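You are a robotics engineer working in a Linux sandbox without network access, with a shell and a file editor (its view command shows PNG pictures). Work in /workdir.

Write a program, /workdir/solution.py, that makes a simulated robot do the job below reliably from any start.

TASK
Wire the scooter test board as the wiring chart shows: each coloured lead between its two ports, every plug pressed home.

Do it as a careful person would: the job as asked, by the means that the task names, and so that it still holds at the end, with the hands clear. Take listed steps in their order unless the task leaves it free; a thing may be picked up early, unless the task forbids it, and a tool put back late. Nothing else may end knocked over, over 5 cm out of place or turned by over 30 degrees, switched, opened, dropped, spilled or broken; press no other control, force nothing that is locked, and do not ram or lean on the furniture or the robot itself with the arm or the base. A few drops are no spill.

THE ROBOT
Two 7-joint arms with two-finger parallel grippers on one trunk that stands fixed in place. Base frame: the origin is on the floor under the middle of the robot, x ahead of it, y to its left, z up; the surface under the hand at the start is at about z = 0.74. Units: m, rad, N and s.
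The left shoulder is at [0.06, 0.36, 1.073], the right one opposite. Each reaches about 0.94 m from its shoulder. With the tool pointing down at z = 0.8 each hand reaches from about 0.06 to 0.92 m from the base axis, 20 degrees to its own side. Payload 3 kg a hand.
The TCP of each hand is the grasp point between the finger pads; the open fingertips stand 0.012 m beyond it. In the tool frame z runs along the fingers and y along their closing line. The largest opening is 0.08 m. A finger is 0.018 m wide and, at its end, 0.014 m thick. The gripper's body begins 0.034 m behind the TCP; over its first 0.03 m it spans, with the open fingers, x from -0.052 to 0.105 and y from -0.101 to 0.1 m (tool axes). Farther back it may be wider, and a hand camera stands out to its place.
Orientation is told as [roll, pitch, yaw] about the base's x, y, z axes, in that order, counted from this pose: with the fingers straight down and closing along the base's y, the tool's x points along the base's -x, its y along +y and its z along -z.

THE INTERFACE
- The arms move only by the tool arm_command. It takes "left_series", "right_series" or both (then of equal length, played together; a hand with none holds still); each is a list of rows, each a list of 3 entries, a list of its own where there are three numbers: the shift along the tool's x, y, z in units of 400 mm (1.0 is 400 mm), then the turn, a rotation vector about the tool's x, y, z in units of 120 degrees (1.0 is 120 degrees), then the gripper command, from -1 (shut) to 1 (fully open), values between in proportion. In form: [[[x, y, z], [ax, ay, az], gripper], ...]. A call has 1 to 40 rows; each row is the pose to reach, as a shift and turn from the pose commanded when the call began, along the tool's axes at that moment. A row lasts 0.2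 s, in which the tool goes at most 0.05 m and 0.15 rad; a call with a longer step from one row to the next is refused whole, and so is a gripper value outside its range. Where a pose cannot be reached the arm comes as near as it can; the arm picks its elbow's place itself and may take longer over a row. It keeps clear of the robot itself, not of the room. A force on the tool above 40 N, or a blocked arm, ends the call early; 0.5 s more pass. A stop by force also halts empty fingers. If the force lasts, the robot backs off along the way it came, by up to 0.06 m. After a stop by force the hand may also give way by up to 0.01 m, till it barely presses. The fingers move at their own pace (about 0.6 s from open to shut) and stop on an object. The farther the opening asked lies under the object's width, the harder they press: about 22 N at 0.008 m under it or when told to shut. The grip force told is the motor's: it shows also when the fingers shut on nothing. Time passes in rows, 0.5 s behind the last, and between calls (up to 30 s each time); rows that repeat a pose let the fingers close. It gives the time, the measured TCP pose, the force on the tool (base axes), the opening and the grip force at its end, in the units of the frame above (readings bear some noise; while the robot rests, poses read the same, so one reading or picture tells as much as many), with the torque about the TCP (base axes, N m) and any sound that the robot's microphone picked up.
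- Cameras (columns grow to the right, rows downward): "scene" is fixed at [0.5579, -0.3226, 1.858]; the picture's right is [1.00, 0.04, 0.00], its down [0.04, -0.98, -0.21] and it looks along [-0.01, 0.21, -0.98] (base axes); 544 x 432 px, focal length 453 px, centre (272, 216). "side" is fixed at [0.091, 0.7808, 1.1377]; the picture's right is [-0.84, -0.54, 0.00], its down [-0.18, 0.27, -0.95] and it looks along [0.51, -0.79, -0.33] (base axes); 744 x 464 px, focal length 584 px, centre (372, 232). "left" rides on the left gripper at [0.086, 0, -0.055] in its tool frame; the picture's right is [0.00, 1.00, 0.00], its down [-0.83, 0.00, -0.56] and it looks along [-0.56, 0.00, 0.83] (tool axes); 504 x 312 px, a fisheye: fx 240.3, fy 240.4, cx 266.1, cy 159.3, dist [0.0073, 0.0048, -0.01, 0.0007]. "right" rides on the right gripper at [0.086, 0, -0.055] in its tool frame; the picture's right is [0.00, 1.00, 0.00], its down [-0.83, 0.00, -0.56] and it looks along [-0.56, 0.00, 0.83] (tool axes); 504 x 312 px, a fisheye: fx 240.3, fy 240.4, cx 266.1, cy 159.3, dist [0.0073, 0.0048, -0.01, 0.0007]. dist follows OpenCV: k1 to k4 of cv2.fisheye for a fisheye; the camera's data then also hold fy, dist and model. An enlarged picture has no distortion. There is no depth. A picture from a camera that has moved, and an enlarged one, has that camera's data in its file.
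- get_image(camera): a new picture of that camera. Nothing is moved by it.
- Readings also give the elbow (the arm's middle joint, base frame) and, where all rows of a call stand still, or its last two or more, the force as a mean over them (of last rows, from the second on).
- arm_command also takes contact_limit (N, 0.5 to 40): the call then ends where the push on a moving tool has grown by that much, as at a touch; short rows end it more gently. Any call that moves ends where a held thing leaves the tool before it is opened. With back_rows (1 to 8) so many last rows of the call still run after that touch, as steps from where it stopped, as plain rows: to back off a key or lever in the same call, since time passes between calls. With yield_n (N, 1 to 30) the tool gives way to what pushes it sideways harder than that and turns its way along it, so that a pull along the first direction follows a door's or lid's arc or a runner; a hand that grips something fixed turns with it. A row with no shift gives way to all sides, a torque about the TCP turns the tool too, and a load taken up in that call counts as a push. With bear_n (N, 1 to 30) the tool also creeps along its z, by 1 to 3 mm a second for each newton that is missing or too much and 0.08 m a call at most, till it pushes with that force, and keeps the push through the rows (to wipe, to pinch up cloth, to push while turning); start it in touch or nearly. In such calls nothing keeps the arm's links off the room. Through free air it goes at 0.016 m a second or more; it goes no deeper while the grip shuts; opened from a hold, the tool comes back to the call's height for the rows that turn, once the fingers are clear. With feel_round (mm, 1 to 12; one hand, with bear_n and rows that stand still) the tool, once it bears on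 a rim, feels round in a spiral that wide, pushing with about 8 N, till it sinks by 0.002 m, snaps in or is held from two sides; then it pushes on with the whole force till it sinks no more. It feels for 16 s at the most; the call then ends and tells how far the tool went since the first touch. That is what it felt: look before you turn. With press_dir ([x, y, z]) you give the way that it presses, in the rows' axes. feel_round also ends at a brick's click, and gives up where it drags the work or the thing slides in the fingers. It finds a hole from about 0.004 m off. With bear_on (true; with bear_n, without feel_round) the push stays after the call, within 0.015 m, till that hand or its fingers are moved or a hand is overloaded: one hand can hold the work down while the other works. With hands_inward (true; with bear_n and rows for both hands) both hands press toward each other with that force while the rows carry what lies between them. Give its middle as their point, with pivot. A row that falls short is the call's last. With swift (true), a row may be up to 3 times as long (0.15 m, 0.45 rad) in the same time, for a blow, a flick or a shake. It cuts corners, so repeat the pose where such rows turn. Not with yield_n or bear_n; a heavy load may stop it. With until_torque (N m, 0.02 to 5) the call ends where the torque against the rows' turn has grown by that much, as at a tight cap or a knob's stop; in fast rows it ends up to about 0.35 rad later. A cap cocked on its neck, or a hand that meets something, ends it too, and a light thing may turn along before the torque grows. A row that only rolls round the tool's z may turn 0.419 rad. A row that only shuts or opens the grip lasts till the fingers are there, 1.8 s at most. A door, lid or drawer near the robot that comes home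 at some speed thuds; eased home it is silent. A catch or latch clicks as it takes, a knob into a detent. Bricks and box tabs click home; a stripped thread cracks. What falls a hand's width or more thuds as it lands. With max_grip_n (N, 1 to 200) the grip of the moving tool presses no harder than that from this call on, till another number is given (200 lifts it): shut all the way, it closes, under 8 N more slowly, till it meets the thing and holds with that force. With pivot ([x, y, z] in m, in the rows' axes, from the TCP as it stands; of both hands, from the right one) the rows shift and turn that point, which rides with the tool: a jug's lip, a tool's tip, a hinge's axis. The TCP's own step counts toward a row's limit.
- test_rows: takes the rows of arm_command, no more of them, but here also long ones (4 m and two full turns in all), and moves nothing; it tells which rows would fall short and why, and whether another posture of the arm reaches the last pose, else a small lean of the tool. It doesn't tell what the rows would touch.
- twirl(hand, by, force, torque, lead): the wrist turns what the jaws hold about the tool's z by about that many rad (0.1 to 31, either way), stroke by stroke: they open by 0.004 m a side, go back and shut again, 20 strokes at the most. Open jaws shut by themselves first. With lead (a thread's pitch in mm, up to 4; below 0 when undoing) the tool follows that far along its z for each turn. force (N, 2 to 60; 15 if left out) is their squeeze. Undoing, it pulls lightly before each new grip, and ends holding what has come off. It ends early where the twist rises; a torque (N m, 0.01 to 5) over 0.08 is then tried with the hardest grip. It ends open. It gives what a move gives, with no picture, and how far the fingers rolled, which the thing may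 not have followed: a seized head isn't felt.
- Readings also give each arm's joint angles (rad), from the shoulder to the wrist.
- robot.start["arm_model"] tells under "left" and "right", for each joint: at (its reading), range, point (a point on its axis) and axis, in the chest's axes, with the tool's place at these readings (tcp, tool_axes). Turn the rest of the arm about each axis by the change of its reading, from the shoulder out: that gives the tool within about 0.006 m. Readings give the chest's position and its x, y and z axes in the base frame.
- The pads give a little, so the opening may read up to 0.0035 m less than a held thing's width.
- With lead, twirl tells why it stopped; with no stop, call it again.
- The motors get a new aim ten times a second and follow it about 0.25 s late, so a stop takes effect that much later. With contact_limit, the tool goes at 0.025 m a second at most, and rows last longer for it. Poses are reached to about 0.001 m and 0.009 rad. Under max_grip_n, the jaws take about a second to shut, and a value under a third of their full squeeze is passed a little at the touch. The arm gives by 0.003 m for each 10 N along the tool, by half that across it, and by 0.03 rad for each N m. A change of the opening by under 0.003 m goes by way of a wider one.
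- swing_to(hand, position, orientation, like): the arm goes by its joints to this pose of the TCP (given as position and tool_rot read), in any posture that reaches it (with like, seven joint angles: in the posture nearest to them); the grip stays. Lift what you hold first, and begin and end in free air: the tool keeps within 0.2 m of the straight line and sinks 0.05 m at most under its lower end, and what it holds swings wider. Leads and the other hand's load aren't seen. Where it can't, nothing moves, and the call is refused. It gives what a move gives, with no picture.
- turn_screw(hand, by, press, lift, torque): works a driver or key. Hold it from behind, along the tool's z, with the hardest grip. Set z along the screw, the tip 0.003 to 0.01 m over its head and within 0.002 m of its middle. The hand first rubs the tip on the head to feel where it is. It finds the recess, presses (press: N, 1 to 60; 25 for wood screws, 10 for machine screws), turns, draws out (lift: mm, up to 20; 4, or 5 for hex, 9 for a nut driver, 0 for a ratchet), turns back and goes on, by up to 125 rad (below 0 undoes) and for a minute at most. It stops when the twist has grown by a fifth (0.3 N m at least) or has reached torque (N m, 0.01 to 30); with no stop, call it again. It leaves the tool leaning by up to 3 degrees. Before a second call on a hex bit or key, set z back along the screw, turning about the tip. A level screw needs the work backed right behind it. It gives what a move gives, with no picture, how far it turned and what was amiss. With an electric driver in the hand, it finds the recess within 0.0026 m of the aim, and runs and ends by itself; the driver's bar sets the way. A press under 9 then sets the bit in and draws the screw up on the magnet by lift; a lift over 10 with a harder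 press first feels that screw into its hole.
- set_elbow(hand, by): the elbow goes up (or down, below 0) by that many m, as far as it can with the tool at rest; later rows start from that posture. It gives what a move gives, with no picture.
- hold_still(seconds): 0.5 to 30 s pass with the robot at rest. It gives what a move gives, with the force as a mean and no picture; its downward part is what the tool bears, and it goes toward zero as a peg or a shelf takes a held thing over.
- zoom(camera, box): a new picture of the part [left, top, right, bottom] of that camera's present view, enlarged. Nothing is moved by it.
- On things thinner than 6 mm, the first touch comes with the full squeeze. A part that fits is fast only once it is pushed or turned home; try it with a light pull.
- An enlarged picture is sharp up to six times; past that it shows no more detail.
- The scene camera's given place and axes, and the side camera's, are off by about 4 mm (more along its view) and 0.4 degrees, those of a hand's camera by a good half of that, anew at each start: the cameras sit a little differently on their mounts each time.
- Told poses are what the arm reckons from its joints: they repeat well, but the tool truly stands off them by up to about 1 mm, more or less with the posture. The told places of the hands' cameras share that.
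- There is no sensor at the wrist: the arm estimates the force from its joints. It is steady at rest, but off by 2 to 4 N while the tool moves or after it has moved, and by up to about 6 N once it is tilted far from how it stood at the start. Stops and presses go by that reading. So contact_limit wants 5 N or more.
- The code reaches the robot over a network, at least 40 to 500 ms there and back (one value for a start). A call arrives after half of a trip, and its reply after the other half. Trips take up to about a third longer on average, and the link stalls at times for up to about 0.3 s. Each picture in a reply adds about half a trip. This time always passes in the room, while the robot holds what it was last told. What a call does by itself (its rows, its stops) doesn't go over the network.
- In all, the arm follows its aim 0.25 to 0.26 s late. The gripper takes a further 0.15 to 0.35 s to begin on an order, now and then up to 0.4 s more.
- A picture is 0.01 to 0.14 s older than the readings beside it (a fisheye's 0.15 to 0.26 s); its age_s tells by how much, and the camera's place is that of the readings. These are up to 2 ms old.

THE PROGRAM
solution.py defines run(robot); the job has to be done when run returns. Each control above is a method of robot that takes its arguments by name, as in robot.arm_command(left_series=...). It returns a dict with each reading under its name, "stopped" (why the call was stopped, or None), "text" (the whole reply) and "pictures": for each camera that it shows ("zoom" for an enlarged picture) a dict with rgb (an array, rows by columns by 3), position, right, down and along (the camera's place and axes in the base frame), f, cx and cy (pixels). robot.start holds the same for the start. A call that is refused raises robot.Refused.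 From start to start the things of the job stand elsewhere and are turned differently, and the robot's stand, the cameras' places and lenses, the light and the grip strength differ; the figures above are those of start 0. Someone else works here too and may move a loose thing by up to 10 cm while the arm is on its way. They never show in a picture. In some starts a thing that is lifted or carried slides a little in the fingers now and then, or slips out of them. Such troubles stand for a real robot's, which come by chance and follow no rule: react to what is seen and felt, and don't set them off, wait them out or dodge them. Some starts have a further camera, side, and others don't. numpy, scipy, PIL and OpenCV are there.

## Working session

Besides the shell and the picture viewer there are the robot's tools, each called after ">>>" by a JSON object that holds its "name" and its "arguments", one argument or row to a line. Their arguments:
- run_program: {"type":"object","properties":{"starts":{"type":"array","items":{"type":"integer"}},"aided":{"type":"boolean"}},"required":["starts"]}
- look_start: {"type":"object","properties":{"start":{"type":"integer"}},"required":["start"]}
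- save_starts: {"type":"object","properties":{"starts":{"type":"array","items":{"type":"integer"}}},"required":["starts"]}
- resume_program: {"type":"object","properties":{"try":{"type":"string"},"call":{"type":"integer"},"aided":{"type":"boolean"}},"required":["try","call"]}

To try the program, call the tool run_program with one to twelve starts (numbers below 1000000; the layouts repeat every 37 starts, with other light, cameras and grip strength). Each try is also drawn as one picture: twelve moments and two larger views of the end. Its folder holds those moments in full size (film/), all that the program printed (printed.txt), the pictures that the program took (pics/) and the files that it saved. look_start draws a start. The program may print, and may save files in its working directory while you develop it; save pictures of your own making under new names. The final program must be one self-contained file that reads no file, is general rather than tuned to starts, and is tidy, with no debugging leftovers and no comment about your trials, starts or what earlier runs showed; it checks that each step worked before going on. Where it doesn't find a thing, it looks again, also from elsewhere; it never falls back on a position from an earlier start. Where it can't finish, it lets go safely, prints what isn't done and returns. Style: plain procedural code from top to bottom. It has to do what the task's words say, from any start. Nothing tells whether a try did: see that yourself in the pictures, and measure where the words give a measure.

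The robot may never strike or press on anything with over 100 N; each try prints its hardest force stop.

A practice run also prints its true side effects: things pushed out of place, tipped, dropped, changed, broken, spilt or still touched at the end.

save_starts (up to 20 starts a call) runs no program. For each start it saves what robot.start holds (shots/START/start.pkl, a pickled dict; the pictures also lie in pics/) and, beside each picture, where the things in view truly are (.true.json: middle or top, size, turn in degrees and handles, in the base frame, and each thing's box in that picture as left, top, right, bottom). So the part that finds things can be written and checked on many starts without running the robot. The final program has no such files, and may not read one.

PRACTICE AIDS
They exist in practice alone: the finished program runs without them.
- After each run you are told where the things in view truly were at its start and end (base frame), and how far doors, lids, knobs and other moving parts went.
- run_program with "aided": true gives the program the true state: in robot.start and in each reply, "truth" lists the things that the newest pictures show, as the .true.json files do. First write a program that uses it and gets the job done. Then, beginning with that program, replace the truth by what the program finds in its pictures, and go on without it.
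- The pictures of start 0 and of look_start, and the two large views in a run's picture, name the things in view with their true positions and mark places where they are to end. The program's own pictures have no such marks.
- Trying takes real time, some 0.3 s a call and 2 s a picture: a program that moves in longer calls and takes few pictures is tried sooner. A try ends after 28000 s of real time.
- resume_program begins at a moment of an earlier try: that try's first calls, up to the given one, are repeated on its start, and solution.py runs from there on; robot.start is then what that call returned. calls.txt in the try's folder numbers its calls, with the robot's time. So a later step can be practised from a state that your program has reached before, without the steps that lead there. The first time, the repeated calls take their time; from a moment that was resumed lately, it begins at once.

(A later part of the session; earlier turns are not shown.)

```bash
cd /workdir && ls && wc -l src/*.py && cat src/a_base.py
```

```text
L.sh
ba.py
ba0.pkl
boards.pkl
build.sh
bz.py
cal0.pkl
cal0.py
cal1.py
dd.py
dev
el.py
el2.py
el3.py
fin.py
final.py
final.sh
fm.py
gb.py
hs.py
hs2.py
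hs3.py
ins.py
insp.pkl
insp.py
k2.py
k3.py
kin.py
last.sh
mont.py
o1.py
pics
pm.py
pv.py
rp.py
rp2.py
rp3.py
rs.py
runs
sa.py
seq.py
sf.py
shots
sol_023.py
sol_026.py
sol_028.py
solution.py
sp.py
src
src_021
src_022
src_026
st.py
start0
t_a.py
t_avg.py
t_b.py
t_c.py
t_cl.py
t_col.py
t_fit.py
t_h.py
t_h2.py
t_i.py
t_p.py
t_q.py
t_r.py
t_s.py
t_t.py
t_w.py
t_wh.py
tp.sh
tq.sh
util.py
v
zp.py
  321 src/a_base.py
  144 src/b_board.py
  217 src/c_plug.py
   34 src/c_truth.py
  239 src/d_flow.py
  350 src/d_pick.py
  485 src/e_flow.py
   21 src/x_survey.py
   23 src/y_drop.py
   17 src/y_hook.py
   26 src/y_press.py
    9 src/y_test.py
   49 src/z_debug.py
 1935 total
"""Wire the scooter test board as its chart shows.

A plug lies flat and has to go in upright, so each one passes from hand to hand: one hand holds it
across its fingers, the other takes it along its fingers and presses it home. The second plug of a
lead is caught while it hangs from the first. Lengths are in m and angles in degrees.
"""
import itertools

import cv2
import numpy as np
from scipy.ndimage import maximum_filter
from scipy.optimize import least_squares, linear_sum_assignment
from scipy.spatial.transform import Rotation

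HANDS = ('left', 'right')
OTHER = {'left': 'right', 'right': 'left'}
SIDE = {'left': 1, 'right': -1}
X, Y, Z = np.eye(3)
TOOL_DOWN = np.diag([-1.0, 1.0, -1.0])
CAMERA_AT = np.array([0.086, 0.0, -0.055])
FINGERTIP = 0.012
SHOULDER = {hand: np.array([0.06, SIDE[hand] * 0.36, 1.073]) for hand in HANDS}
EASY_POSTURE = [0, -0.4, 0, 2.4, 0, 1.1, 0]

# The board's ports from its middle, x away from the robot: the back row, then the front row.
PORTS = np.array([(27, y, 0) for y in (180.5, 143.5, 106.5, 69.5, 18.5, -18.5, -55.5, -92.5, -143.5, -180.5)]
                 + [(-27, y, 0) for y in (172.5, 111.5, 74.5, 25.5, -11.5, -48.5, -100.5, -137.5)]) / 1000
BOARD_HEIGHT = 0.024
BOARD_TINT = np.array([1.04, 1.0, 0.91])

# A plug's pose is its shoulder (where the pin leaves the body) and the way that the pin points.
PIN, PIN_RADIUS, BODY, BODY_RADIUS = 0.009, 0.0024, 0.026, 0.0065
# Stretches of its outline, on the pin, the body and the sleeve: place from the shoulder, radius, length.
PROFILE = np.array([(t, 2.4, 3.5) for t in (5.3, 1.8)] + [(-t, 6.5, 3.25) for t in np.arange(1.6, 26, 3.25)]
                   + [(-28.5, 4.0, 4.5), (-33, 3.3, 4.5)]) / 1000
COLOURS = {'yellow': (190, 170, 45), 'orange': (200, 105, 45), 'red': (150, 42, 42), 'brown': (100, 68, 48),
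           'green': (42, 110, 58), 'blue': (42, 72, 155), 'purple': (95, 62, 135), 'black': (46, 46, 46),
           'white': (200, 200, 195)}
# Spots where a plug has its colour, and spots beside it where it has not: place, offset to the side, weight.
COLOUR_SPOTS = np.array([(t / 1000, side * offset / 1000, weight) for side in (1, -1) for t, offset, weight in (
    (-2, 4.5, 0.1), (-10, 4.5, 0.1), (-17, 4.5, 0.1), (-24, 4.5, 0.1), (-31, 1.5, 0.1),
    (5, 1, -0.07), (-3, 8.5, -0.05), (-13, 8.5, -0.05), (-23, 8.5, -0.05), (-32, 6.5, -0.05))])
CABLE, CABLE_STEP = 0.255, 0.006
PLUG_OPENING, EASY_GRASP = 0.022, 1.5
HOLD_WIDTHS = {'along': (0.01, 0.0145), 'cross': (0.01, 0.0145), 'cable': (0.0012, 0.0055)}

# What stands about the board, in its frame: x from and to, y from and to, and top.
OBSTACLES = [(-0.122, 0.122, -0.202, 0.202, 0),         # the board
             (-0.108, -0.072, 0.158, 0.19, 0.021),      # its lamp
             (-0.12, -0.068, -0.06, 0.123, 0.022),      # regulator and battery
             (-0.112, -0.068, -0.142, -0.098, 0.02),    # key switch
             (0.068, 0.122, -0.2, 0.16, 0.03),          # stator, CDI unit and coil
             (0.13, 1, -0.235, 0.21, 0.06), (0.155, 1, -0.235, 0.21, 0.3),      # the chart
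             (0.265, 1, -1, 1, 1),                                              # the wall
             (-0.11, -0.03, -1, -0.5, 1), (-1, 1, -1, -0.53, 1),                # the rack
             (-0.16, 0.07, 0.525, 1, 0.012), (0.07, 1, 0.515, 1, 0.04)]         # trays and tools
# Points on a hand and its wrist, in the tool frame.
HAND_POINTS = np.array([(x, y, -0.034) for x in (-0.021, 0, 0.021) for y in np.linspace(-0.1, 0.1, 15)]
                       + [(x, y, -0.055) for x in (-0.032, 0.032) for y in np.linspace(-0.1, 0.1, 9)]
                       + [(x, y, z) for x, z in ((-0.052, -0.043), (0.091, -0.047), (0.105, -0.067))
                          for y in (-0.025, 0, 0.025)]
                       + [(0.06 * np.cos(a), 0.06 * np.sin(a), -0.11) for a in np.arange(8) * np.pi / 4])
LYING_SCORE, HANGING_SCORE, HELD_SCORE, SEATED_SCORE = 0.85, 0.73, 0.45, 0.3
EDGE_FLOOR, COLOUR_WEIGHT, SMOOTH_WEIGHT, PRIOR = 0.12, 0.4, 0.5, 0.03

state = {}


# ---------------------------------------------------------------- geometry

def unit(v):
    return v / np.linalg.norm(v, axis=-1, keepdims=True)


def turn(axis, degrees):
    return Rotation.from_rotvec(np.radians(degrees) * np.asarray(axis)).as_matrix()


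def frame(z, x):
    """Axes with the given z, and their x as near as may be to the given one."""
    z = unit(z)
    x = unit(x - z * (x @ z))
    return np.column_stack([x, np.cross(z, x), z])


def tool(hand, lean=0, twist=0):
    """Fingers leaning toward the other hand; twist 90 has the camera above them, -90 below."""
    return turn(X, -SIDE[hand] * lean) @ turn(Z, SIDE[hand] * twist) @ TOOL_DOWN


def on_board(point):
    """From the board's frame to the base frame."""
    return state['board'] + np.asarray(point) @ state['board_axes'].T


def from_board(point):
    return (np.asarray(point) - state['board']) @ state['board_axes']


def over_board(points):
    return np.all(np.abs(from_board(points)[..., :2]) < [0.122, 0.202], -1)


def ground(points):
    """The height of whatever stands under the points."""
    x, y, _ = np.moveaxis(from_board(points), -1, 0)
    plugs = [(px - 0.011, px + 0.011, py - 0.011, py + 0.011, 0.04) for px, py, _ in PORTS[list(state['seated'])]]
    tops = [np.where((x0 < x) & (x < x1) & (y0 < y) & (y < y1), top, -BOARD_HEIGHT)
            for x0, x1, y0, y1, top in OBSTACLES + plugs]
    return state['board'][2] + np.max(tops, 0)


# ---------------------------------------------------------------- motion

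def pose(hand):
    reply = state['reply']
    return (np.array(reply[hand + '_position']),
            Rotation.from_euler('xyz', reply[hand + '_tool_rot']).as_matrix() @ TOOL_DOWN)


def width(hand):
    return state['reply'][hand + '_width']


def to_numbers(hand, position, axes):
    """A pose as position, lean and twist, with the twist inside the wrist's range."""
    lean = np.cross(-Z, axes[:, 2])
    lean *= np.arctan2(np.linalg.norm(lean), -axes[2, 2]) / (np.linalg.norm(lean) + 1e-12)
    twist = Rotation.from_matrix(Rotation.from_rotvec(-lean).as_matrix() @ axes @ TOOL_DOWN).as_rotvec()[2]
    if twist * SIDE[hand] > np.radians(140):
        twist -= 2 * np.pi * SIDE[hand]
    return np.r_[position, lean[:2], twist]


def to_poses(numbers):
    zero = np.zeros(len(numbers))
    lean = Rotation.from_rotvec(np.c_[numbers[:, 3:5], zero])
    twist = Rotation.from_rotvec(np.c_[zero, zero, numbers[:, 5]])
    return numbers[:, :3], lean * twist * Rotation.from_matrix(TOOL_DOWN)


def rows_for(hand, positions, rotations):
    position, axes = pose(hand)
    shifts = (positions - position) @ axes / 0.4
    turns = (Rotation.from_matrix(axes.T) * rotations).as_rotvec() / np.radians(120)
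    grip = float(np.clip(state['opening'][hand] / 0.04 - 1, -1, 1))
    return [[s.tolist(), t.tolist(), grip] for s, t in zip(shifts, turns)]


def plan(ways, pace):
    """Poses, a row apart and easing in and out, along each hand's list of waypoints."""
    knots = {h: np.array([to_numbers(h, *p) for p in [pose(h)] + way]) for h, way in ways.items()}

    def sample(hand, share):
        at = np.linspace(0, 1, len(knots[hand]))
        return to_poses(np.column_stack([np.interp(share, at, column) for column in knots[hand].T]))

    share = np.linspace(0, 1, 121)
    steps = np.full(120, 1e-6)
    for hand in ways:
        positions, rotations = sample(hand, share)
        steps = np.maximum(steps, np.linalg.norm(np.diff(positions, axis=0), axis=1) / 0.045)
        steps = np.maximum(steps, (rotations[:-1].inv() * rotations[1:]).magnitude() / 0.135)
    length = np.r_[0, np.cumsum(steps)] / pace
    count = int(np.ceil(length[-1] + 1.5)) if length[-1] > 0.3 else 1
    speed = np.minimum(1, np.minimum(np.arange(count) + 1, count - np.arange(count)) / 2.5)
    share = np.interp(np.cumsum(speed) / speed.sum() * length[-1], length, share)
    return {hand: sample(hand, share) for hand in ways}


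def command(**arguments):
    reply = state['reply'] = state['robot'].arm_command(**arguments)
    log_call(arguments, reply)  #D
    return reply


def move(ways, pace=1.0, **options):
    """Take the hands through their waypoints together. Raises RuntimeError if they are stopped."""
    path = plan(ways, pace)
    count = len(next(iter(path.values()))[0])
    for first in range(0, count, 40):
        part = slice(first, first + 40)
        reply = command(**{h + '_series': rows_for(h, p[part], r[part]) for h, (p, r) in path.items()}, **options)
        if reply['stopped']:
            raise RuntimeError('a move was stopped: ' + str(reply['stopped']))
        for hand, kind in state['hold'].items():
            if kind and width(hand) < HOLD_WIDTHS[kind][0]:
                raise RuntimeError(f'the {hand} hand has lost its hold')


def go(hand, position, axes=None, pace=1.0, **options):
    move({hand: [(position, pose(hand)[1] if axes is None else axes)]}, pace, **options)


def go_exactly(hand, position, axes, pace=1.0):
    """Go there, and take out what is left of the error."""
    for _ in range(3):
        go(hand, position, axes, pace)
        now, now_axes = pose(hand)
        if np.linalg.norm(now - position) < 0.0008 and np.abs(now_axes - axes).max() < 0.015:
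            return
    if np.linalg.norm(now - position) > 0.003:
        raise RuntimeError(f'the {hand} hand does not reach its aim')


def push(hand, position, force, speed):
    """Go straight toward the position until the hand meets that force."""
    start, axes = pose(hand)
    count = min(int(np.linalg.norm(position - start) / (0.2 * speed)) + 1, 39)
    rows = rows_for(hand, np.linspace(start, position, count + 1)[1:], Rotation.from_matrix([axes] * count))
    return command(**{hand + '_series': rows + rows[-1:]}, contact_limit=force)


def rest_pose(hand):
    return on_board([-0.14, SIDE[hand] * 0.33, 0.32]), TOOL_DOWN


def rest(*hands):
    """Take empty hands out of the way, and bring an elbow that has wandered back up."""
    move({hand: [rest_pose(hand)] for hand in hands})
    for hand in hands:
        if max(abs(state['reply'][hand + '_joint angles'][joint]) for joint in (2, 4)) > 0.25:
            try:
                state['reply'] = state['robot'].swing_to(hand=hand, position=rest_pose(hand)[0].tolist(),
                                                         orientation=[0, 0, 0], like=EASY_POSTURE)
                log_call({hand + '_series': 0}, state['reply']); log('swing', state['reply'][hand + '_joint angles'])  #D
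            except state['robot'].Refused:
                pass


def raise_elbow(hand):
    """An elbow that has swung outward would bring the forearm against the rack when the hand leans."""
    for _ in range(3):
        if SIDE[hand] * (state['reply'][hand + '_elbow'][1] - SHOULDER[hand][1]) < 0.04:
            return
        state['reply'] = state['robot'].set_elbow(hand=hand, by=0.15)
        log_call({hand + '_series': 0}, state['reply']); log('elbow', hand, state['reply'][hand + '_elbow'])  #D


def bear_down(hand, **options):
    """Press what the hand holds straight down with an even force; True if something was heard to snap."""
    reply = command(**{hand + '_series': [[[0, 0, 0], [0, 0, 0], -1]] * 8}, bear_n=25,
                    press_dir=(-Z @ pose(hand)[1]).tolist(), **options)
    return 'snap' in str(reply.get('heard'))


def set_fingers(hand, opening):
    state['opening'][hand] = opening
    row = [[0, 0, 0], [0, 0, 0], float(np.clip(opening / 0.04 - 1, -1, 1))]
    command(**{hand + '_series': [row, row]})


# ---------------------------------------------------------------- cameras

def project(picture, points):
    d = (np.asarray(points) - picture['position']) @ picture['axes']
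    x, y, z = d[..., 0], d[..., 1], d[..., 2]
    if picture.get('model') == 'fisheye':
        radius = np.hypot(x, y) + 1e-12
        angle = np.arctan2(radius, z)
        scale = angle * np.polyval(np.r_[picture['dist'][::-1], 1], angle ** 2) / radius
    else:
        scale = 1 / np.maximum(z, 1e-3)
    return np.stack([picture['cx'] + picture['f'] * x * scale, picture['cy'] + picture['f'] * y * scale], -1)


def sight(picture, pixels):
    """The directions in which the pixels of an enlarged picture look."""
    flat = (np.asarray(pixels, float) - [picture['cx'], picture['cy']]) / picture['f']
    return unit(np.concatenate([flat, np.ones_like(flat[..., :1])], -1) @ picture['axes'].T)


def on_level(picture, pixels, height):
    rays = sight(picture, pixels)
    return picture['position'] + rays * (height - picture['position'][2]) / rays[..., 2:]


def remount(picture, error):
    """The picture with its camera shifted, turned and scaled by the seven numbers of its mounting error."""
    axes = np.column_stack([picture['right'], picture['down'], picture['along']])
    return dict(picture, position=picture['position'] + axes @ error[:3], f=picture['f'] * (1 + error[6]),
                axes=axes @ Rotation.from_rotvec(error[3:6]).as_matrix())


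def sample_at(image, pixels):
    pixels = pixels.astype(np.float32)
    return cv2.remap(image, pixels[..., 0], pixels[..., 1], cv2.INTER_LINEAR, borderMode=cv2.BORDER_REPLICATE)


def grid(corner, along_rows, along_columns, rows, columns):
    return corner + np.arange(rows)[:, None, None] * along_rows + np.arange(columns)[None, :, None] * along_columns


def enlarge(hand, box):
    reply = state['robot'].zoom(camera=hand, box=[int(v) for v in box])
    picture = dict(remount(reply['pictures']['zoom'], state['mount'][hand]), hand=hand)
    picture['rgb'] = np.clip(picture['rgb'] * state['balance'][hand], 0, 255).astype(np.uint8)
    log_picture(picture, reply)  #D
    return picture


def look_at(hand, point, size):
    """An enlarged picture from the hand's camera, about `size` wide at the point."""
    lens = state['lens'][hand]
    position, axes = pose(hand)
    camera = dict(lens, position=position + axes @ CAMERA_AT, axes=axes @ lens['axes'])
    height, breadth = lens['rgb'].shape[:2]
    half = np.clip(size / 2 * lens['f'] / np.linalg.norm(point - camera['position']), 36, height / 2 - 1)
    column, row = np.clip(project(camera, point), half, [breadth - half, height - half])
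    return enlarge(hand, [column - half, row - half, column + half, row + half])


def shrunk(picture, scale):
    return dict(picture, rgb=cv2.resize(picture['rgb'], None, fx=scale, fy=scale, interpolation=cv2.INTER_AREA),
                **{key: picture[key] * scale for key in ('f', 'cx', 'cy')})


def viewpoint(hand, point, axes, distance):
    """The pose with these axes from which the hand's camera has the point in its middle."""
    return point - axes @ (state['lens'][hand]['axes'][:, 2] * distance + CAMERA_AT), axes
```

```bash
cd /workdir && cat src/e_flow.py
```

```text
# ---------------------------------------------------------------- passing plugs from hand to hand

def held_plug(hand, at=None):
    """Where the plug in this hand is, by its last measured place in the fingers."""
    position, axes = at or pose(hand)
    shoulder, direction = state['in_hand'][hand]
    return position + axes @ shoulder, axes @ direction


def note_plug(hand, plug):
    """Keep the plug's place in the fingers, which centre it along their closing line."""
    position, axes = pose(hand)
    state['in_hand'][hand] = ((plug[0] - position) @ axes * [1, 0, 1], unit(plug[1] @ axes * [1, 0, 1]))
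    log('in hand', hand, state['in_hand'][hand][0][::2] * 1000, '%.1f deg' % np.degrees(np.arctan2(*state['in_hand'][hand][1][::2])), width(hand))  #D


def close_on(hand, kind, plug=None):
    """Shut the fingers, and check that what is between them is as thick as it should be."""
    for _ in range(2):
        set_fingers(hand, 0)
        if not state['reply']['stopped']:
            break
    low, high = HOLD_WIDTHS[kind]
    if not low < width(hand) < high:
        raise RuntimeError(f'the {hand} hand closed to {width(hand):.4f} m, which is not a {kind} hold')
    state['hold'][hand], state['catches'] = kind, 0
    state['hang'][hand] = (0.25 if kind == 'along' else 0.305, 90)
    if plug:
        note_plug(hand, plug)


def let_go(hand, opening):
    state['hold'][hand] = None
    set_fingers(hand, opening)


def draw_back(hand, distance):
    position, axes = pose(hand)
    go(hand, position - axes[:, 2] * distance)


def give_up_grip(hand, reason):
    """From now on this hand only holds the lead up; its plug has to be taken anew."""
    state['hold'][hand] = 'cable'
    raise RuntimeError(reason)


def work_spot(y, height):
    board = state['board']
    return np.array([np.clip(board[0] - 0.03, 0.51, 0.6), board[1] / 2 + y, board[2] + height])


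def present_pose(hand, point):
    return point, tool(hand, 48, -90)


def along_grasp(giver, plug, back):
    """The pose that has a presented plug along the fingers, with the TCP that far behind its shoulder."""
    shoulder, direction = plug
    return shoulder - direction * back, frame(direction, -pose(giver)[1][:, 2])


def hand_over(colour, giver, place):
    """The other hand takes the giver's plug from behind, along its fingers."""
    taker = OTHER[giver]
    state['opening'][taker] = 0.04
    shoulder, direction = held_plug(giver, present_pose(giver, place))
    middle = shoulder - direction * 0.012
    move({giver: [present_pose(giver, place)], taker: [viewpoint(taker, middle, tool(taker, 55, 0), 0.22)]})
    raise_elbow(taker)
    pictures = [look_at(taker, middle, 0.08)]
    position, axes = along_grasp(giver, held_plug(giver), 0.07)
    move({taker: [(position + axes @ [0.025, 0, -0.04], axes), (position, axes)]})
    pictures += [look_at(hand, middle, 0.07) for hand in (taker, giver)]
    state['fit'] = 'cross'  #D
    for wide in (1, 3):
        plug, score = fit_plug(colour, pictures, held_plug(giver), pose(giver)[1][:, 1],
                               (0.003 * wide, 0.001, 0.003 * wide), (1, 8 * wide))
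        if score > HELD_SCORE:
            break
    note_plug(giver, plug)
    shoulder, direction = state['in_hand'][giver]
    back = max(0.023, (shoulder[0] + 0.009) / direction[0] + 0.016)
    if score < HELD_SCORE - 0.15 or back > 0.032 or not -0.8 < direction[2] < 0.1:
        give_up_grip(giver, 'the plug does not sit well across the fingers')
    plug = plug[0], held_plug(giver)[1]
    go_exactly(taker, *along_grasp(giver, plug, back), 0.5)
    close_on(taker, 'along', plug)
    let_go(giver, 0.03)
    draw_back(giver, 0.09)


def still_picture(hand, point, size):
    """A picture of the place, once nothing swings in it any more."""
    picture = look_at(hand, point, size)
    for wait in (0.5, 1.8, 2.3, 2.8, 3.3, 3.8, 4.3):
        state['robot'].hold_still(seconds=wait)
        log_call({}, state['reply'])  #D
        earlier, picture = picture, look_at(hand, point, size)
        change = cv2.GaussianBlur(picture['rgb'].astype(np.float32) - earlier['rgb'], (0, 0), 2)
        moved = np.mean(np.abs(change - np.median(change, (0, 1))).max(2) > 14)
        log('moved', '%.4f' % moved)  #D
        if moved < 0.001:
            break
    return picture


def find_hanging(colour, views, middle):
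    """The plug that hangs about the middle in two pictures, each given with the way that it looks."""
    spots = []
    for picture, way in views:
        coloured = likeness(cv2.blur(picture['rgb'], (3, 3)), colour) * 0.6
        found = spot_plugs(picture, colour, coloured, middle, frame(way, -Z), 0.24, range(-60, 61, 10))
        spots += [(rank - value, point, axis, picture, way) for rank, (value, point, axis) in enumerate(found[:5])]
    best = (None, 0)
    for _, point, axis, picture, way in sorted(spots, key=lambda spot: spot[0]):
        pictures = [picture] + [other for other, _ in views if other is not picture]
        state['fit'] = 'hang'  #D
        fit = fit_plug(colour, pictures, (point + axis * BODY / 2, axis), np.cross(way, axis),
                       (0.003, 0.0015, 0.0002), (5, 18), 0.035)
        best = max(best, fit, key=lambda fit: fit[1])
        if best[1] > HANGING_SCORE + 0.22:
            break
    if best[1] < HANGING_SCORE:
        raise RuntimeError('no plug is seen hanging')
    return best[0]


def catch(colour, holder):
    """Let the lead hang from one hand, and take the hanging plug across the fingers of the other."""
    catcher, side = OTHER[holder], SIDE[holder]
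    length, twist = state['hang'][holder]
    middle = work_spot(side * 0.06, 0.3)
    swivel, share = ((0, 1), (45, 1), (0, 0.5), (-30, 0.75))[state['catches'] % 4]
    state['catches'] += 1
    swivel = turn(Z, side * swivel)
    ahead = -side * (0.05 if state['hold'][holder] == 'along' else 0)
    aslant = turn(Z, -side * 35)
    state['opening'][catcher] = 0.05
    move({holder: [(middle + swivel @ [0, ahead, length], swivel @ tool(holder, 55, twist * share))],
          catcher: [viewpoint(catcher, middle, aslant @ tool(catcher, 50, -90), 0.26)]}, 0.7)
    state['tag'] = 'hang'  #D
    views = [(still_picture(catcher, middle, 0.24), aslant @ Y * side)]
    go(catcher, *viewpoint(catcher, middle, tool(catcher, 50, -90), 0.25))
    raise_elbow(catcher)
    state['tag'] = 'hang'  #D
    views.append((look_at(catcher, middle, 0.24), Y * side))
    plug = find_hanging(colour, views, middle)
    closer = look_at(catcher, plug[0] - plug[1] * BODY / 2, 0.08)
    state['fit'] = 'hang2'  #D
    plug, score = fit_plug(colour, [views[0][0], closer], plug, X, (0.002, 0.002, 0.004), (4, 8))
    log('hanging', plug[0] - middle, plug[1])  #D
    grasps = [cross_grasp(plug, turn(Z, -side * azimuth) @ Y * side, 0.004, angle)
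              for azimuth, angle in ((0, 14), (20, 9), (40, 4))]
    position, axes = min(grasps, key=lambda grasp: max(grasp[1][2, 2], 0.5))
    wrist_height = position[2] - 0.28 * axes[2, 2]
    awkward = plug[1][2] > -0.5 or plug[1][1] * side > 0.58 or wrist_height < state['board'][2] + 0.09
    if score < HANGING_SCORE or awkward:
        raise RuntimeError('the plug does not hang so that it can be taken')
    go(catcher, position - axes[:, 2] * 0.07, axes)
    go_exactly(catcher, position, axes, 0.6)
    close_on(catcher, 'cross', plug)
    if state['hold'][holder] == 'cross':
        state['hold'][holder] = 'cable'


def set_free(hand):
    """Let go of the lead, which hangs from the other hand or stands in its port."""
    keeper = OTHER[hand]
    if state['hold'][keeper] and not any(c == state['colour'] for c in state['seated'].values()):
        middle = work_spot(0, 0.38)
        gap = np.clip(np.linalg.norm(pose(hand)[0] - pose(keeper)[0]) - 0.06, 0.08, 0.16)
        move({keeper: [(middle, tool(keeper, 60, -90 if state['hold'][keeper] == 'cross' else 90))],
              hand: [(middle + [0, SIDE[hand] * gap, 0.04], pose(hand)[1])]}, 0.7)
    let_go(hand, 0.05)
    draw_back(hand, 0.06)


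# ---------------------------------------------------------------- plugging in

def standing_plug(colour, pictures, port):
    """The pose of the plug that the pictures show standing in the port, or None."""
    state['fit'] = 'seated'  #D
    plug, score = fit_plug(colour, pictures, (on_board(PORTS[port]), -Z), X, (0.004, 0.0005, 0.0005), (1, 1))
    return plug if score > SEATED_SCORE else None


def leave_standing(hand):
    """Let go of a plug in its port. Its cable bends away from the robot, so the fingers slip off it the other way."""
    position, axes = pose(hand)
    let_go(hand, 0.022)
    move({hand: [(position + [-0.026, 0, 0.036], axes), (position + [-0.026, 0, 0.065], axes),
                 (position + [-0.02, SIDE[hand] * 0.05, 0.15], TOOL_DOWN)]}, 0.6)


def insert(colour, hand, port):
    """Press the plug that is held along the fingers home in the port."""
    helper, side = OTHER[hand], SIDE[hand]
    socket = on_board(PORTS[port])
    above = (socket + Z * 0.1, TOOL_DOWN)
    aside = present_pose(helper, socket + [0, -side * 0.16, 0.145])
    if pose(hand)[0][2] < socket[2] + 0.12:
        move({hand: [above], helper: [aside]}, 0.6)
    elif state['hold'][helper]:
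        middle = (pose(helper)[0] + aside[0]) / 2 + Z * 0.02
        move({hand: [(middle + [0, side * 0.15, 0.12], tool(hand, 25, 40)), above],
              helper: [(middle, tool(helper, 65, -90)), aside]}, 0.8)
    else:
        move({hand: [(pose(hand)[0] + Z * 0.01, pose(hand)[1]), above],
              helper: [(aside[0] + Z * 0.04, aside[1]), aside]}, 0.8)
    guess = held_plug(hand)
    own, other = (look_at(h, guess[0] - guess[1] * 0.008, 0.07) for h in (hand, helper))
    other = without_fingers(other, hand)
    state['fit'] = 'along'  #D
    for wide in (1, 3):
        plug, score = fit_plug(colour, [own, dict(other, weight=2 * other['weight'])], guess, Y,
                               (0.003 * wide, 0.0007, 0.002 * wide), (1, 5 * wide))
        if score > HELD_SCORE:
            break
    note_plug(hand, plug)
    shoulder, direction = state['in_hand'][hand]
    lean = np.degrees(np.arcsin(direction[0]))
    if abs(lean) > 16 or shoulder[2] < FINGERTIP + 0.003 or state['misses'] >= 3:
        state['misses'] = 0
        give_up_grip(hand, 'the plug does not sit well along the fingers')
    axes = TOOL_DOWN @ turn(Y, np.clip(lean, -3, 3) - lean)
    state['tag'] = 'socket'  #D
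    picture = look_at(hand, socket, 0.07)
    pixel = find_sockets(picture).get(port)
    log('socket', port, None if pixel is None else (on_level(picture, pixel, socket[2]) - socket)[:2] * 1000)  #D
    if pixel is not None:
        socket = socket + np.clip(on_level(picture, pixel, socket[2]) - socket, -0.002, 0.002) / 2
    home = socket - axes @ shoulder
    if state['misses']:
        start = home + turn(Z, 180 * state['misses']) @ X * 0.014 + Z * (PIN + 0.002)
        move({hand: [(start + Z * 0.03, axes), (start, axes)]}, 0.3)
    go_exactly(hand, home + Z * (PIN + (0.002 if state['misses'] else 0.006)), axes, 0.5)
    snaps = [bear_down(hand, feel_round=4), bear_down(hand)]
    log('insert', port, (pose(hand)[0] - home) * 1000, state['reply'][hand + '_force'], 'snap' if any(snaps) else None, snaps)  #D
    if not any(snaps) or pose(hand)[0][2] > home[2] + 0.003:
        state['misses'] += 1
        go(hand, home + Z * 0.04, axes, 0.3)
        raise RuntimeError('the plug did not snap home')
    state['misses'] = 0
    state['seated'][port] = colour
    leave_standing(hand)
    popped = 'pop' in str(state['reply'].get('heard'))
    if popped and standing_plug(colour, [look_at(hand, socket + Z * 0.01, 0.08)], port) is None:
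        del state['seated'][port]
        raise RuntimeError('the plug came out again')


def grip_standing(port, shoulder):
    """Take the plug that stands in a port along the fingers of the nearer hand."""
    hand = min(HANDS, key=lambda hand: reach_to(hand, [port]))
    state['opening'][hand] = 0.025
    move({hand: [(shoulder + Z * 0.22, TOOL_DOWN)], OTHER[hand]: [rest_pose(OTHER[hand])]})
    go_exactly(hand, shoulder + Z * 0.065, TOOL_DOWN, 0.6)
    if push(hand, shoulder + Z * 0.025, 10, 0.02)['stopped']:
        raise RuntimeError('the fingers met something on the way down')
    del state['seated'][port]
    close_on(hand, 'along', (shoulder, -Z))
    return hand


def unplug(port):
    """Pull a plug out, to start afresh with a lead whose other end was lost."""
    log('unplug', port)  #D
    hand = grip_standing(port, on_board(PORTS[port]))
    go(hand, on_board(PORTS[port]) + Z * 0.05, TOOL_DOWN, 0.2)
    go(hand, on_board(PORTS[port]) + Z * 0.3, TOOL_DOWN, 0.5)


def press_again(port):
    """Press on a plug that did not look fully home, and feel how deep it stands."""
    log('press again', port)  #D
    colour = state['seated'][port]
    hand = grip_standing(port, state['doubtful'][port])
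    go(hand, on_board(PORTS[port]) + Z * (pose(hand)[0][2] - state['board'][2]), TOOL_DOWN)
    bear_down(hand, feel_round=4)
    bear_down(hand)
    log('pressed', pose(hand)[0] - on_board(PORTS[port]))  #D
    state['seated'][port] = colour
    if pose(hand)[0][2] < state['board'][2] + 0.028:
        del state['doubtful'][port]
    leave_standing(hand)


# ---------------------------------------------------------------- the job

def attempt(step, *arguments):
    """Carry out a step: True when it is done, False if it was put off, None if it went wrong."""
    try:
        return step(*arguments) is not False
    except (RuntimeError, ValueError, IndexError, cv2.error, state['robot'].Refused) as error:
        print(f'{step.__name__}: {error}')
        log('MISHAP', state.get('colour'), error)  #D
        snapshot()  #D
        return None


def back_off(hand):
    """Draw an empty hand back from whatever it is at, to where it has room."""
    set_fingers(hand, max(width(hand), 0.02))
    position, axes = pose(hand)
    go(hand, position - axes[:, 2] * [1, 1, axes[2, 2] < 0] * 0.08, axes, 0.7)
    x, y, z = from_board(pose(hand)[0])
    if z < 0.2 and not state['hold'][OTHER[hand]]:
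        go(hand, on_board([min(x, 0.08), np.clip(y, -0.35, 0.4), 0.2]), pace=0.7)
    rest(hand)


def regroup():
    """After a mishap: note what the hands still hold, and draw the empty ones back."""
    for hand in HANDS:
        if state['hold'][hand] and width(hand) < HOLD_WIDTHS[state['hold'][hand]][0]:
            state['hold'][hand] = 'cable' if width(hand) > HOLD_WIDTHS['cable'][0] else None
    for hand in HANDS:
        if not state['hold'][hand]:
            attempt(back_off, hand)


def reach_to(hand, ports):
    """How far out the hand has to go for these ports; the other one needs room beside it."""
    if hand == 'left' and PORTS[ports, 1].min() < -0.03:
        return np.inf
    return np.linalg.norm((on_board(PORTS[ports]) - SHOULDER[hand])[:, :2], axis=1).max()


def holding(kind):
    return next((hand for hand in HANDS if state['hold'][hand] == kind), None)


def next_step(colour, ports, may_wait):
    """Take the lead one step further, from whatever the hands now hold."""
    along, cross, cable = holding('along'), holding('cross'), holding('cable')
    free = [port for port in ports if port not in state['seated']]
    log('step', colour, dict(state['hold']), free)  #D
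    if cable and (state['hold'][OTHER[cable]] or len(free) == 1):
        return set_free(cable)
    if along and (cross or len(free) == 1):
        return insert(colour, along, max(free, key=lambda port: PORTS[port, 1] * SIDE[along]))
    if along or cable:
        return catch(colour, along or cable)
    if cross and len(free) == 1:
        return hand_over(colour, cross, pose(cross)[0])
    if cross and reach_to(OTHER[cross], ports) <= max(0.76, reach_to(cross, ports)):
        return hand_over(colour, cross, work_spot(0, 0.38))
    if cross:
        return catch(colour, cross)
    if len(free) == 1:
        return unplug(next(port for port in ports if port not in free))
    return pick_up(colour, may_wait)


def put_aside(ports):
    """Leave a lead that would not go in on the table, where it is in nobody's way."""
    seated = [port for port in ports if port in state['seated']]
    holders = [hand for hand in HANDS if state['hold'][hand]]
    if holders and (seated or len(holders) == 2):
        set_free(holders[-1])
    if seated:
        unplug(seated[0])
    for hand in HANDS:
        if state['hold'][hand]:
            lay_down(hand)


def clear_hands():
    """Open the hands and take them to their places of rest."""
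    for hand in HANDS:
        if state['hold'][hand]:
            let_go(hand, 0.04)
    low = [hand for hand in HANDS if pose(hand)[0][2] < state['board'][2] + 0.25]
    if low:
        move({hand: [(pose(hand)[0] + Z * 0.08, pose(hand)[1])] for hand in low})
    rest(*HANDS)


def wire(colour, ports, may_wait):
    """Wire one lead: True when it is in, False if it had better wait, None if it went wrong."""
    state.update(colour=colour, misses=0, drags=0, catches=0, mishaps=0)
    outcome = True
    while any(port not in state['seated'] for port in ports) and outcome is not False:
        outcome = attempt(next_step, colour, ports, may_wait)
        if outcome is None:
            state['mishaps'] += 1
            regroup()
            if state['mishaps'] >= 5:
                attempt(put_aside, ports)
                break
    attempt(clear_hands)
    return outcome


def wire_all(wiring):
    """Wire the leads that are not in yet: back row first, since each loop lies over the ports behind it."""
    def span(colour):
        return PORTS[wiring[colour], 1].min() - 0.005, PORTS[wiring[colour], 1].max() + 0.005

    pending = sorted((c for c in wiring if any(port not in state['seated'] for port in wiring[c])),
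                     key=lambda c: (-PORTS[wiring[c], 0].sum(), np.ptp(span(c))))
    pending = [c for c in pending if not ONLY or c in ONLY]  #D
    failures, waiting = [], set()
    while pending:
        ready = [c for i, c in enumerate(pending)
                 if not any(span(c)[0] < span(b)[1] and span(b)[0] < span(c)[1] for b in pending[:i])]
        fresh = [c for c in ready if c not in waiting]
        colour = (fresh or ready)[0]
        outcome = wire(colour, wiring[colour], bool(fresh))
        snapshot()  #D
        waiting = set() if outcome else waiting | {colour}
        if outcome is None:
            failures.append(colour)
        if outcome or failures.count(colour) == 2:
            pending.remove(colour)


def doubtful_ports():
    """Look at the plugs from the front; the ports whose plug is not seen fully home, with where to grip it."""
    doubtful = {}
    for hand in HANDS:
        pictures, aim = [], on_board([0, SIDE[hand] * 0.1, 0.01])
        state['opening'][hand] = 0.08
        for twist, pitch in ((0, -12), (-40, -5)):
            go(hand, *viewpoint(hand, aim, tool(hand, 0, twist) @ turn(Y, pitch), 0.33))
            state['tag'] = 'inspect'  #D
            pictures.append(look_at(hand, aim, 0.24))
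        rest(hand)
        for port, colour in state['seated'].items():
            if PORTS[port, 1] * SIDE[hand] > 0:
                plug = standing_plug(colour, pictures, port)
                if plug is None:
                    doubtful[port] = on_board(PORTS[port])
                elif plug[0][2] > state['board'][2] + 0.003:
                    doubtful[port] = plug[0] - plug[1] * [0.02, 0.02, 0]
    return doubtful


def check_plugs():
    """Feel each plug that looks wrong: it is pressed home, found to be out, or stays in doubt."""
    state['doubtful'] = doubtful_ports()
    for port in list(state['doubtful']):
        if attempt(press_again, port) is None:
            regroup()
        attempt(clear_hands)


def prepare():
    find_board()
    calibrate()
    state['wiring'] = read_chart()
    for area in AREAS[:2]:
        survey(area)


def run(robot):
    start = robot.start
    state.clear()
    state.update(robot=robot, reply=start, seated={}, doubtful={}, in_hand={}, hang={}, lens={}, surveys={}, tried=[],
                 hold={h: None for h in HANDS}, opening={h: 0.08 for h in HANDS},
                 mount={h: np.zeros(7) for h in HANDS}, balance={h: np.ones(3) for h in HANDS})
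    for hand in HANDS:
        lens = remount(start['pictures'][hand], np.zeros(7))
        state['lens'][hand] = dict(lens, axes=pose(hand)[1].T @ lens['axes'])
    if not (attempt(prepare) or attempt(prepare)):
        if 'board' in state:
            attempt(clear_hands)
        print('Not done: no lead is wired.')
        return
    for _ in range(3):
        wire_all(state['wiring'])
        attempt(check_plugs)
        missing = [colour for colour, ports in state['wiring'].items()
                   if any(port not in state['seated'] or port in state['doubtful'] for port in ports)]
        missing = [c for c in missing if not ONLY or c in ONLY]  #D
        if not missing:
            break
    attempt(clear_hands)
    if missing:
        print('Not done: these leads are not home in both ports: ' + ', '.join(missing))
    else:
        print('All leads are wired.')
```

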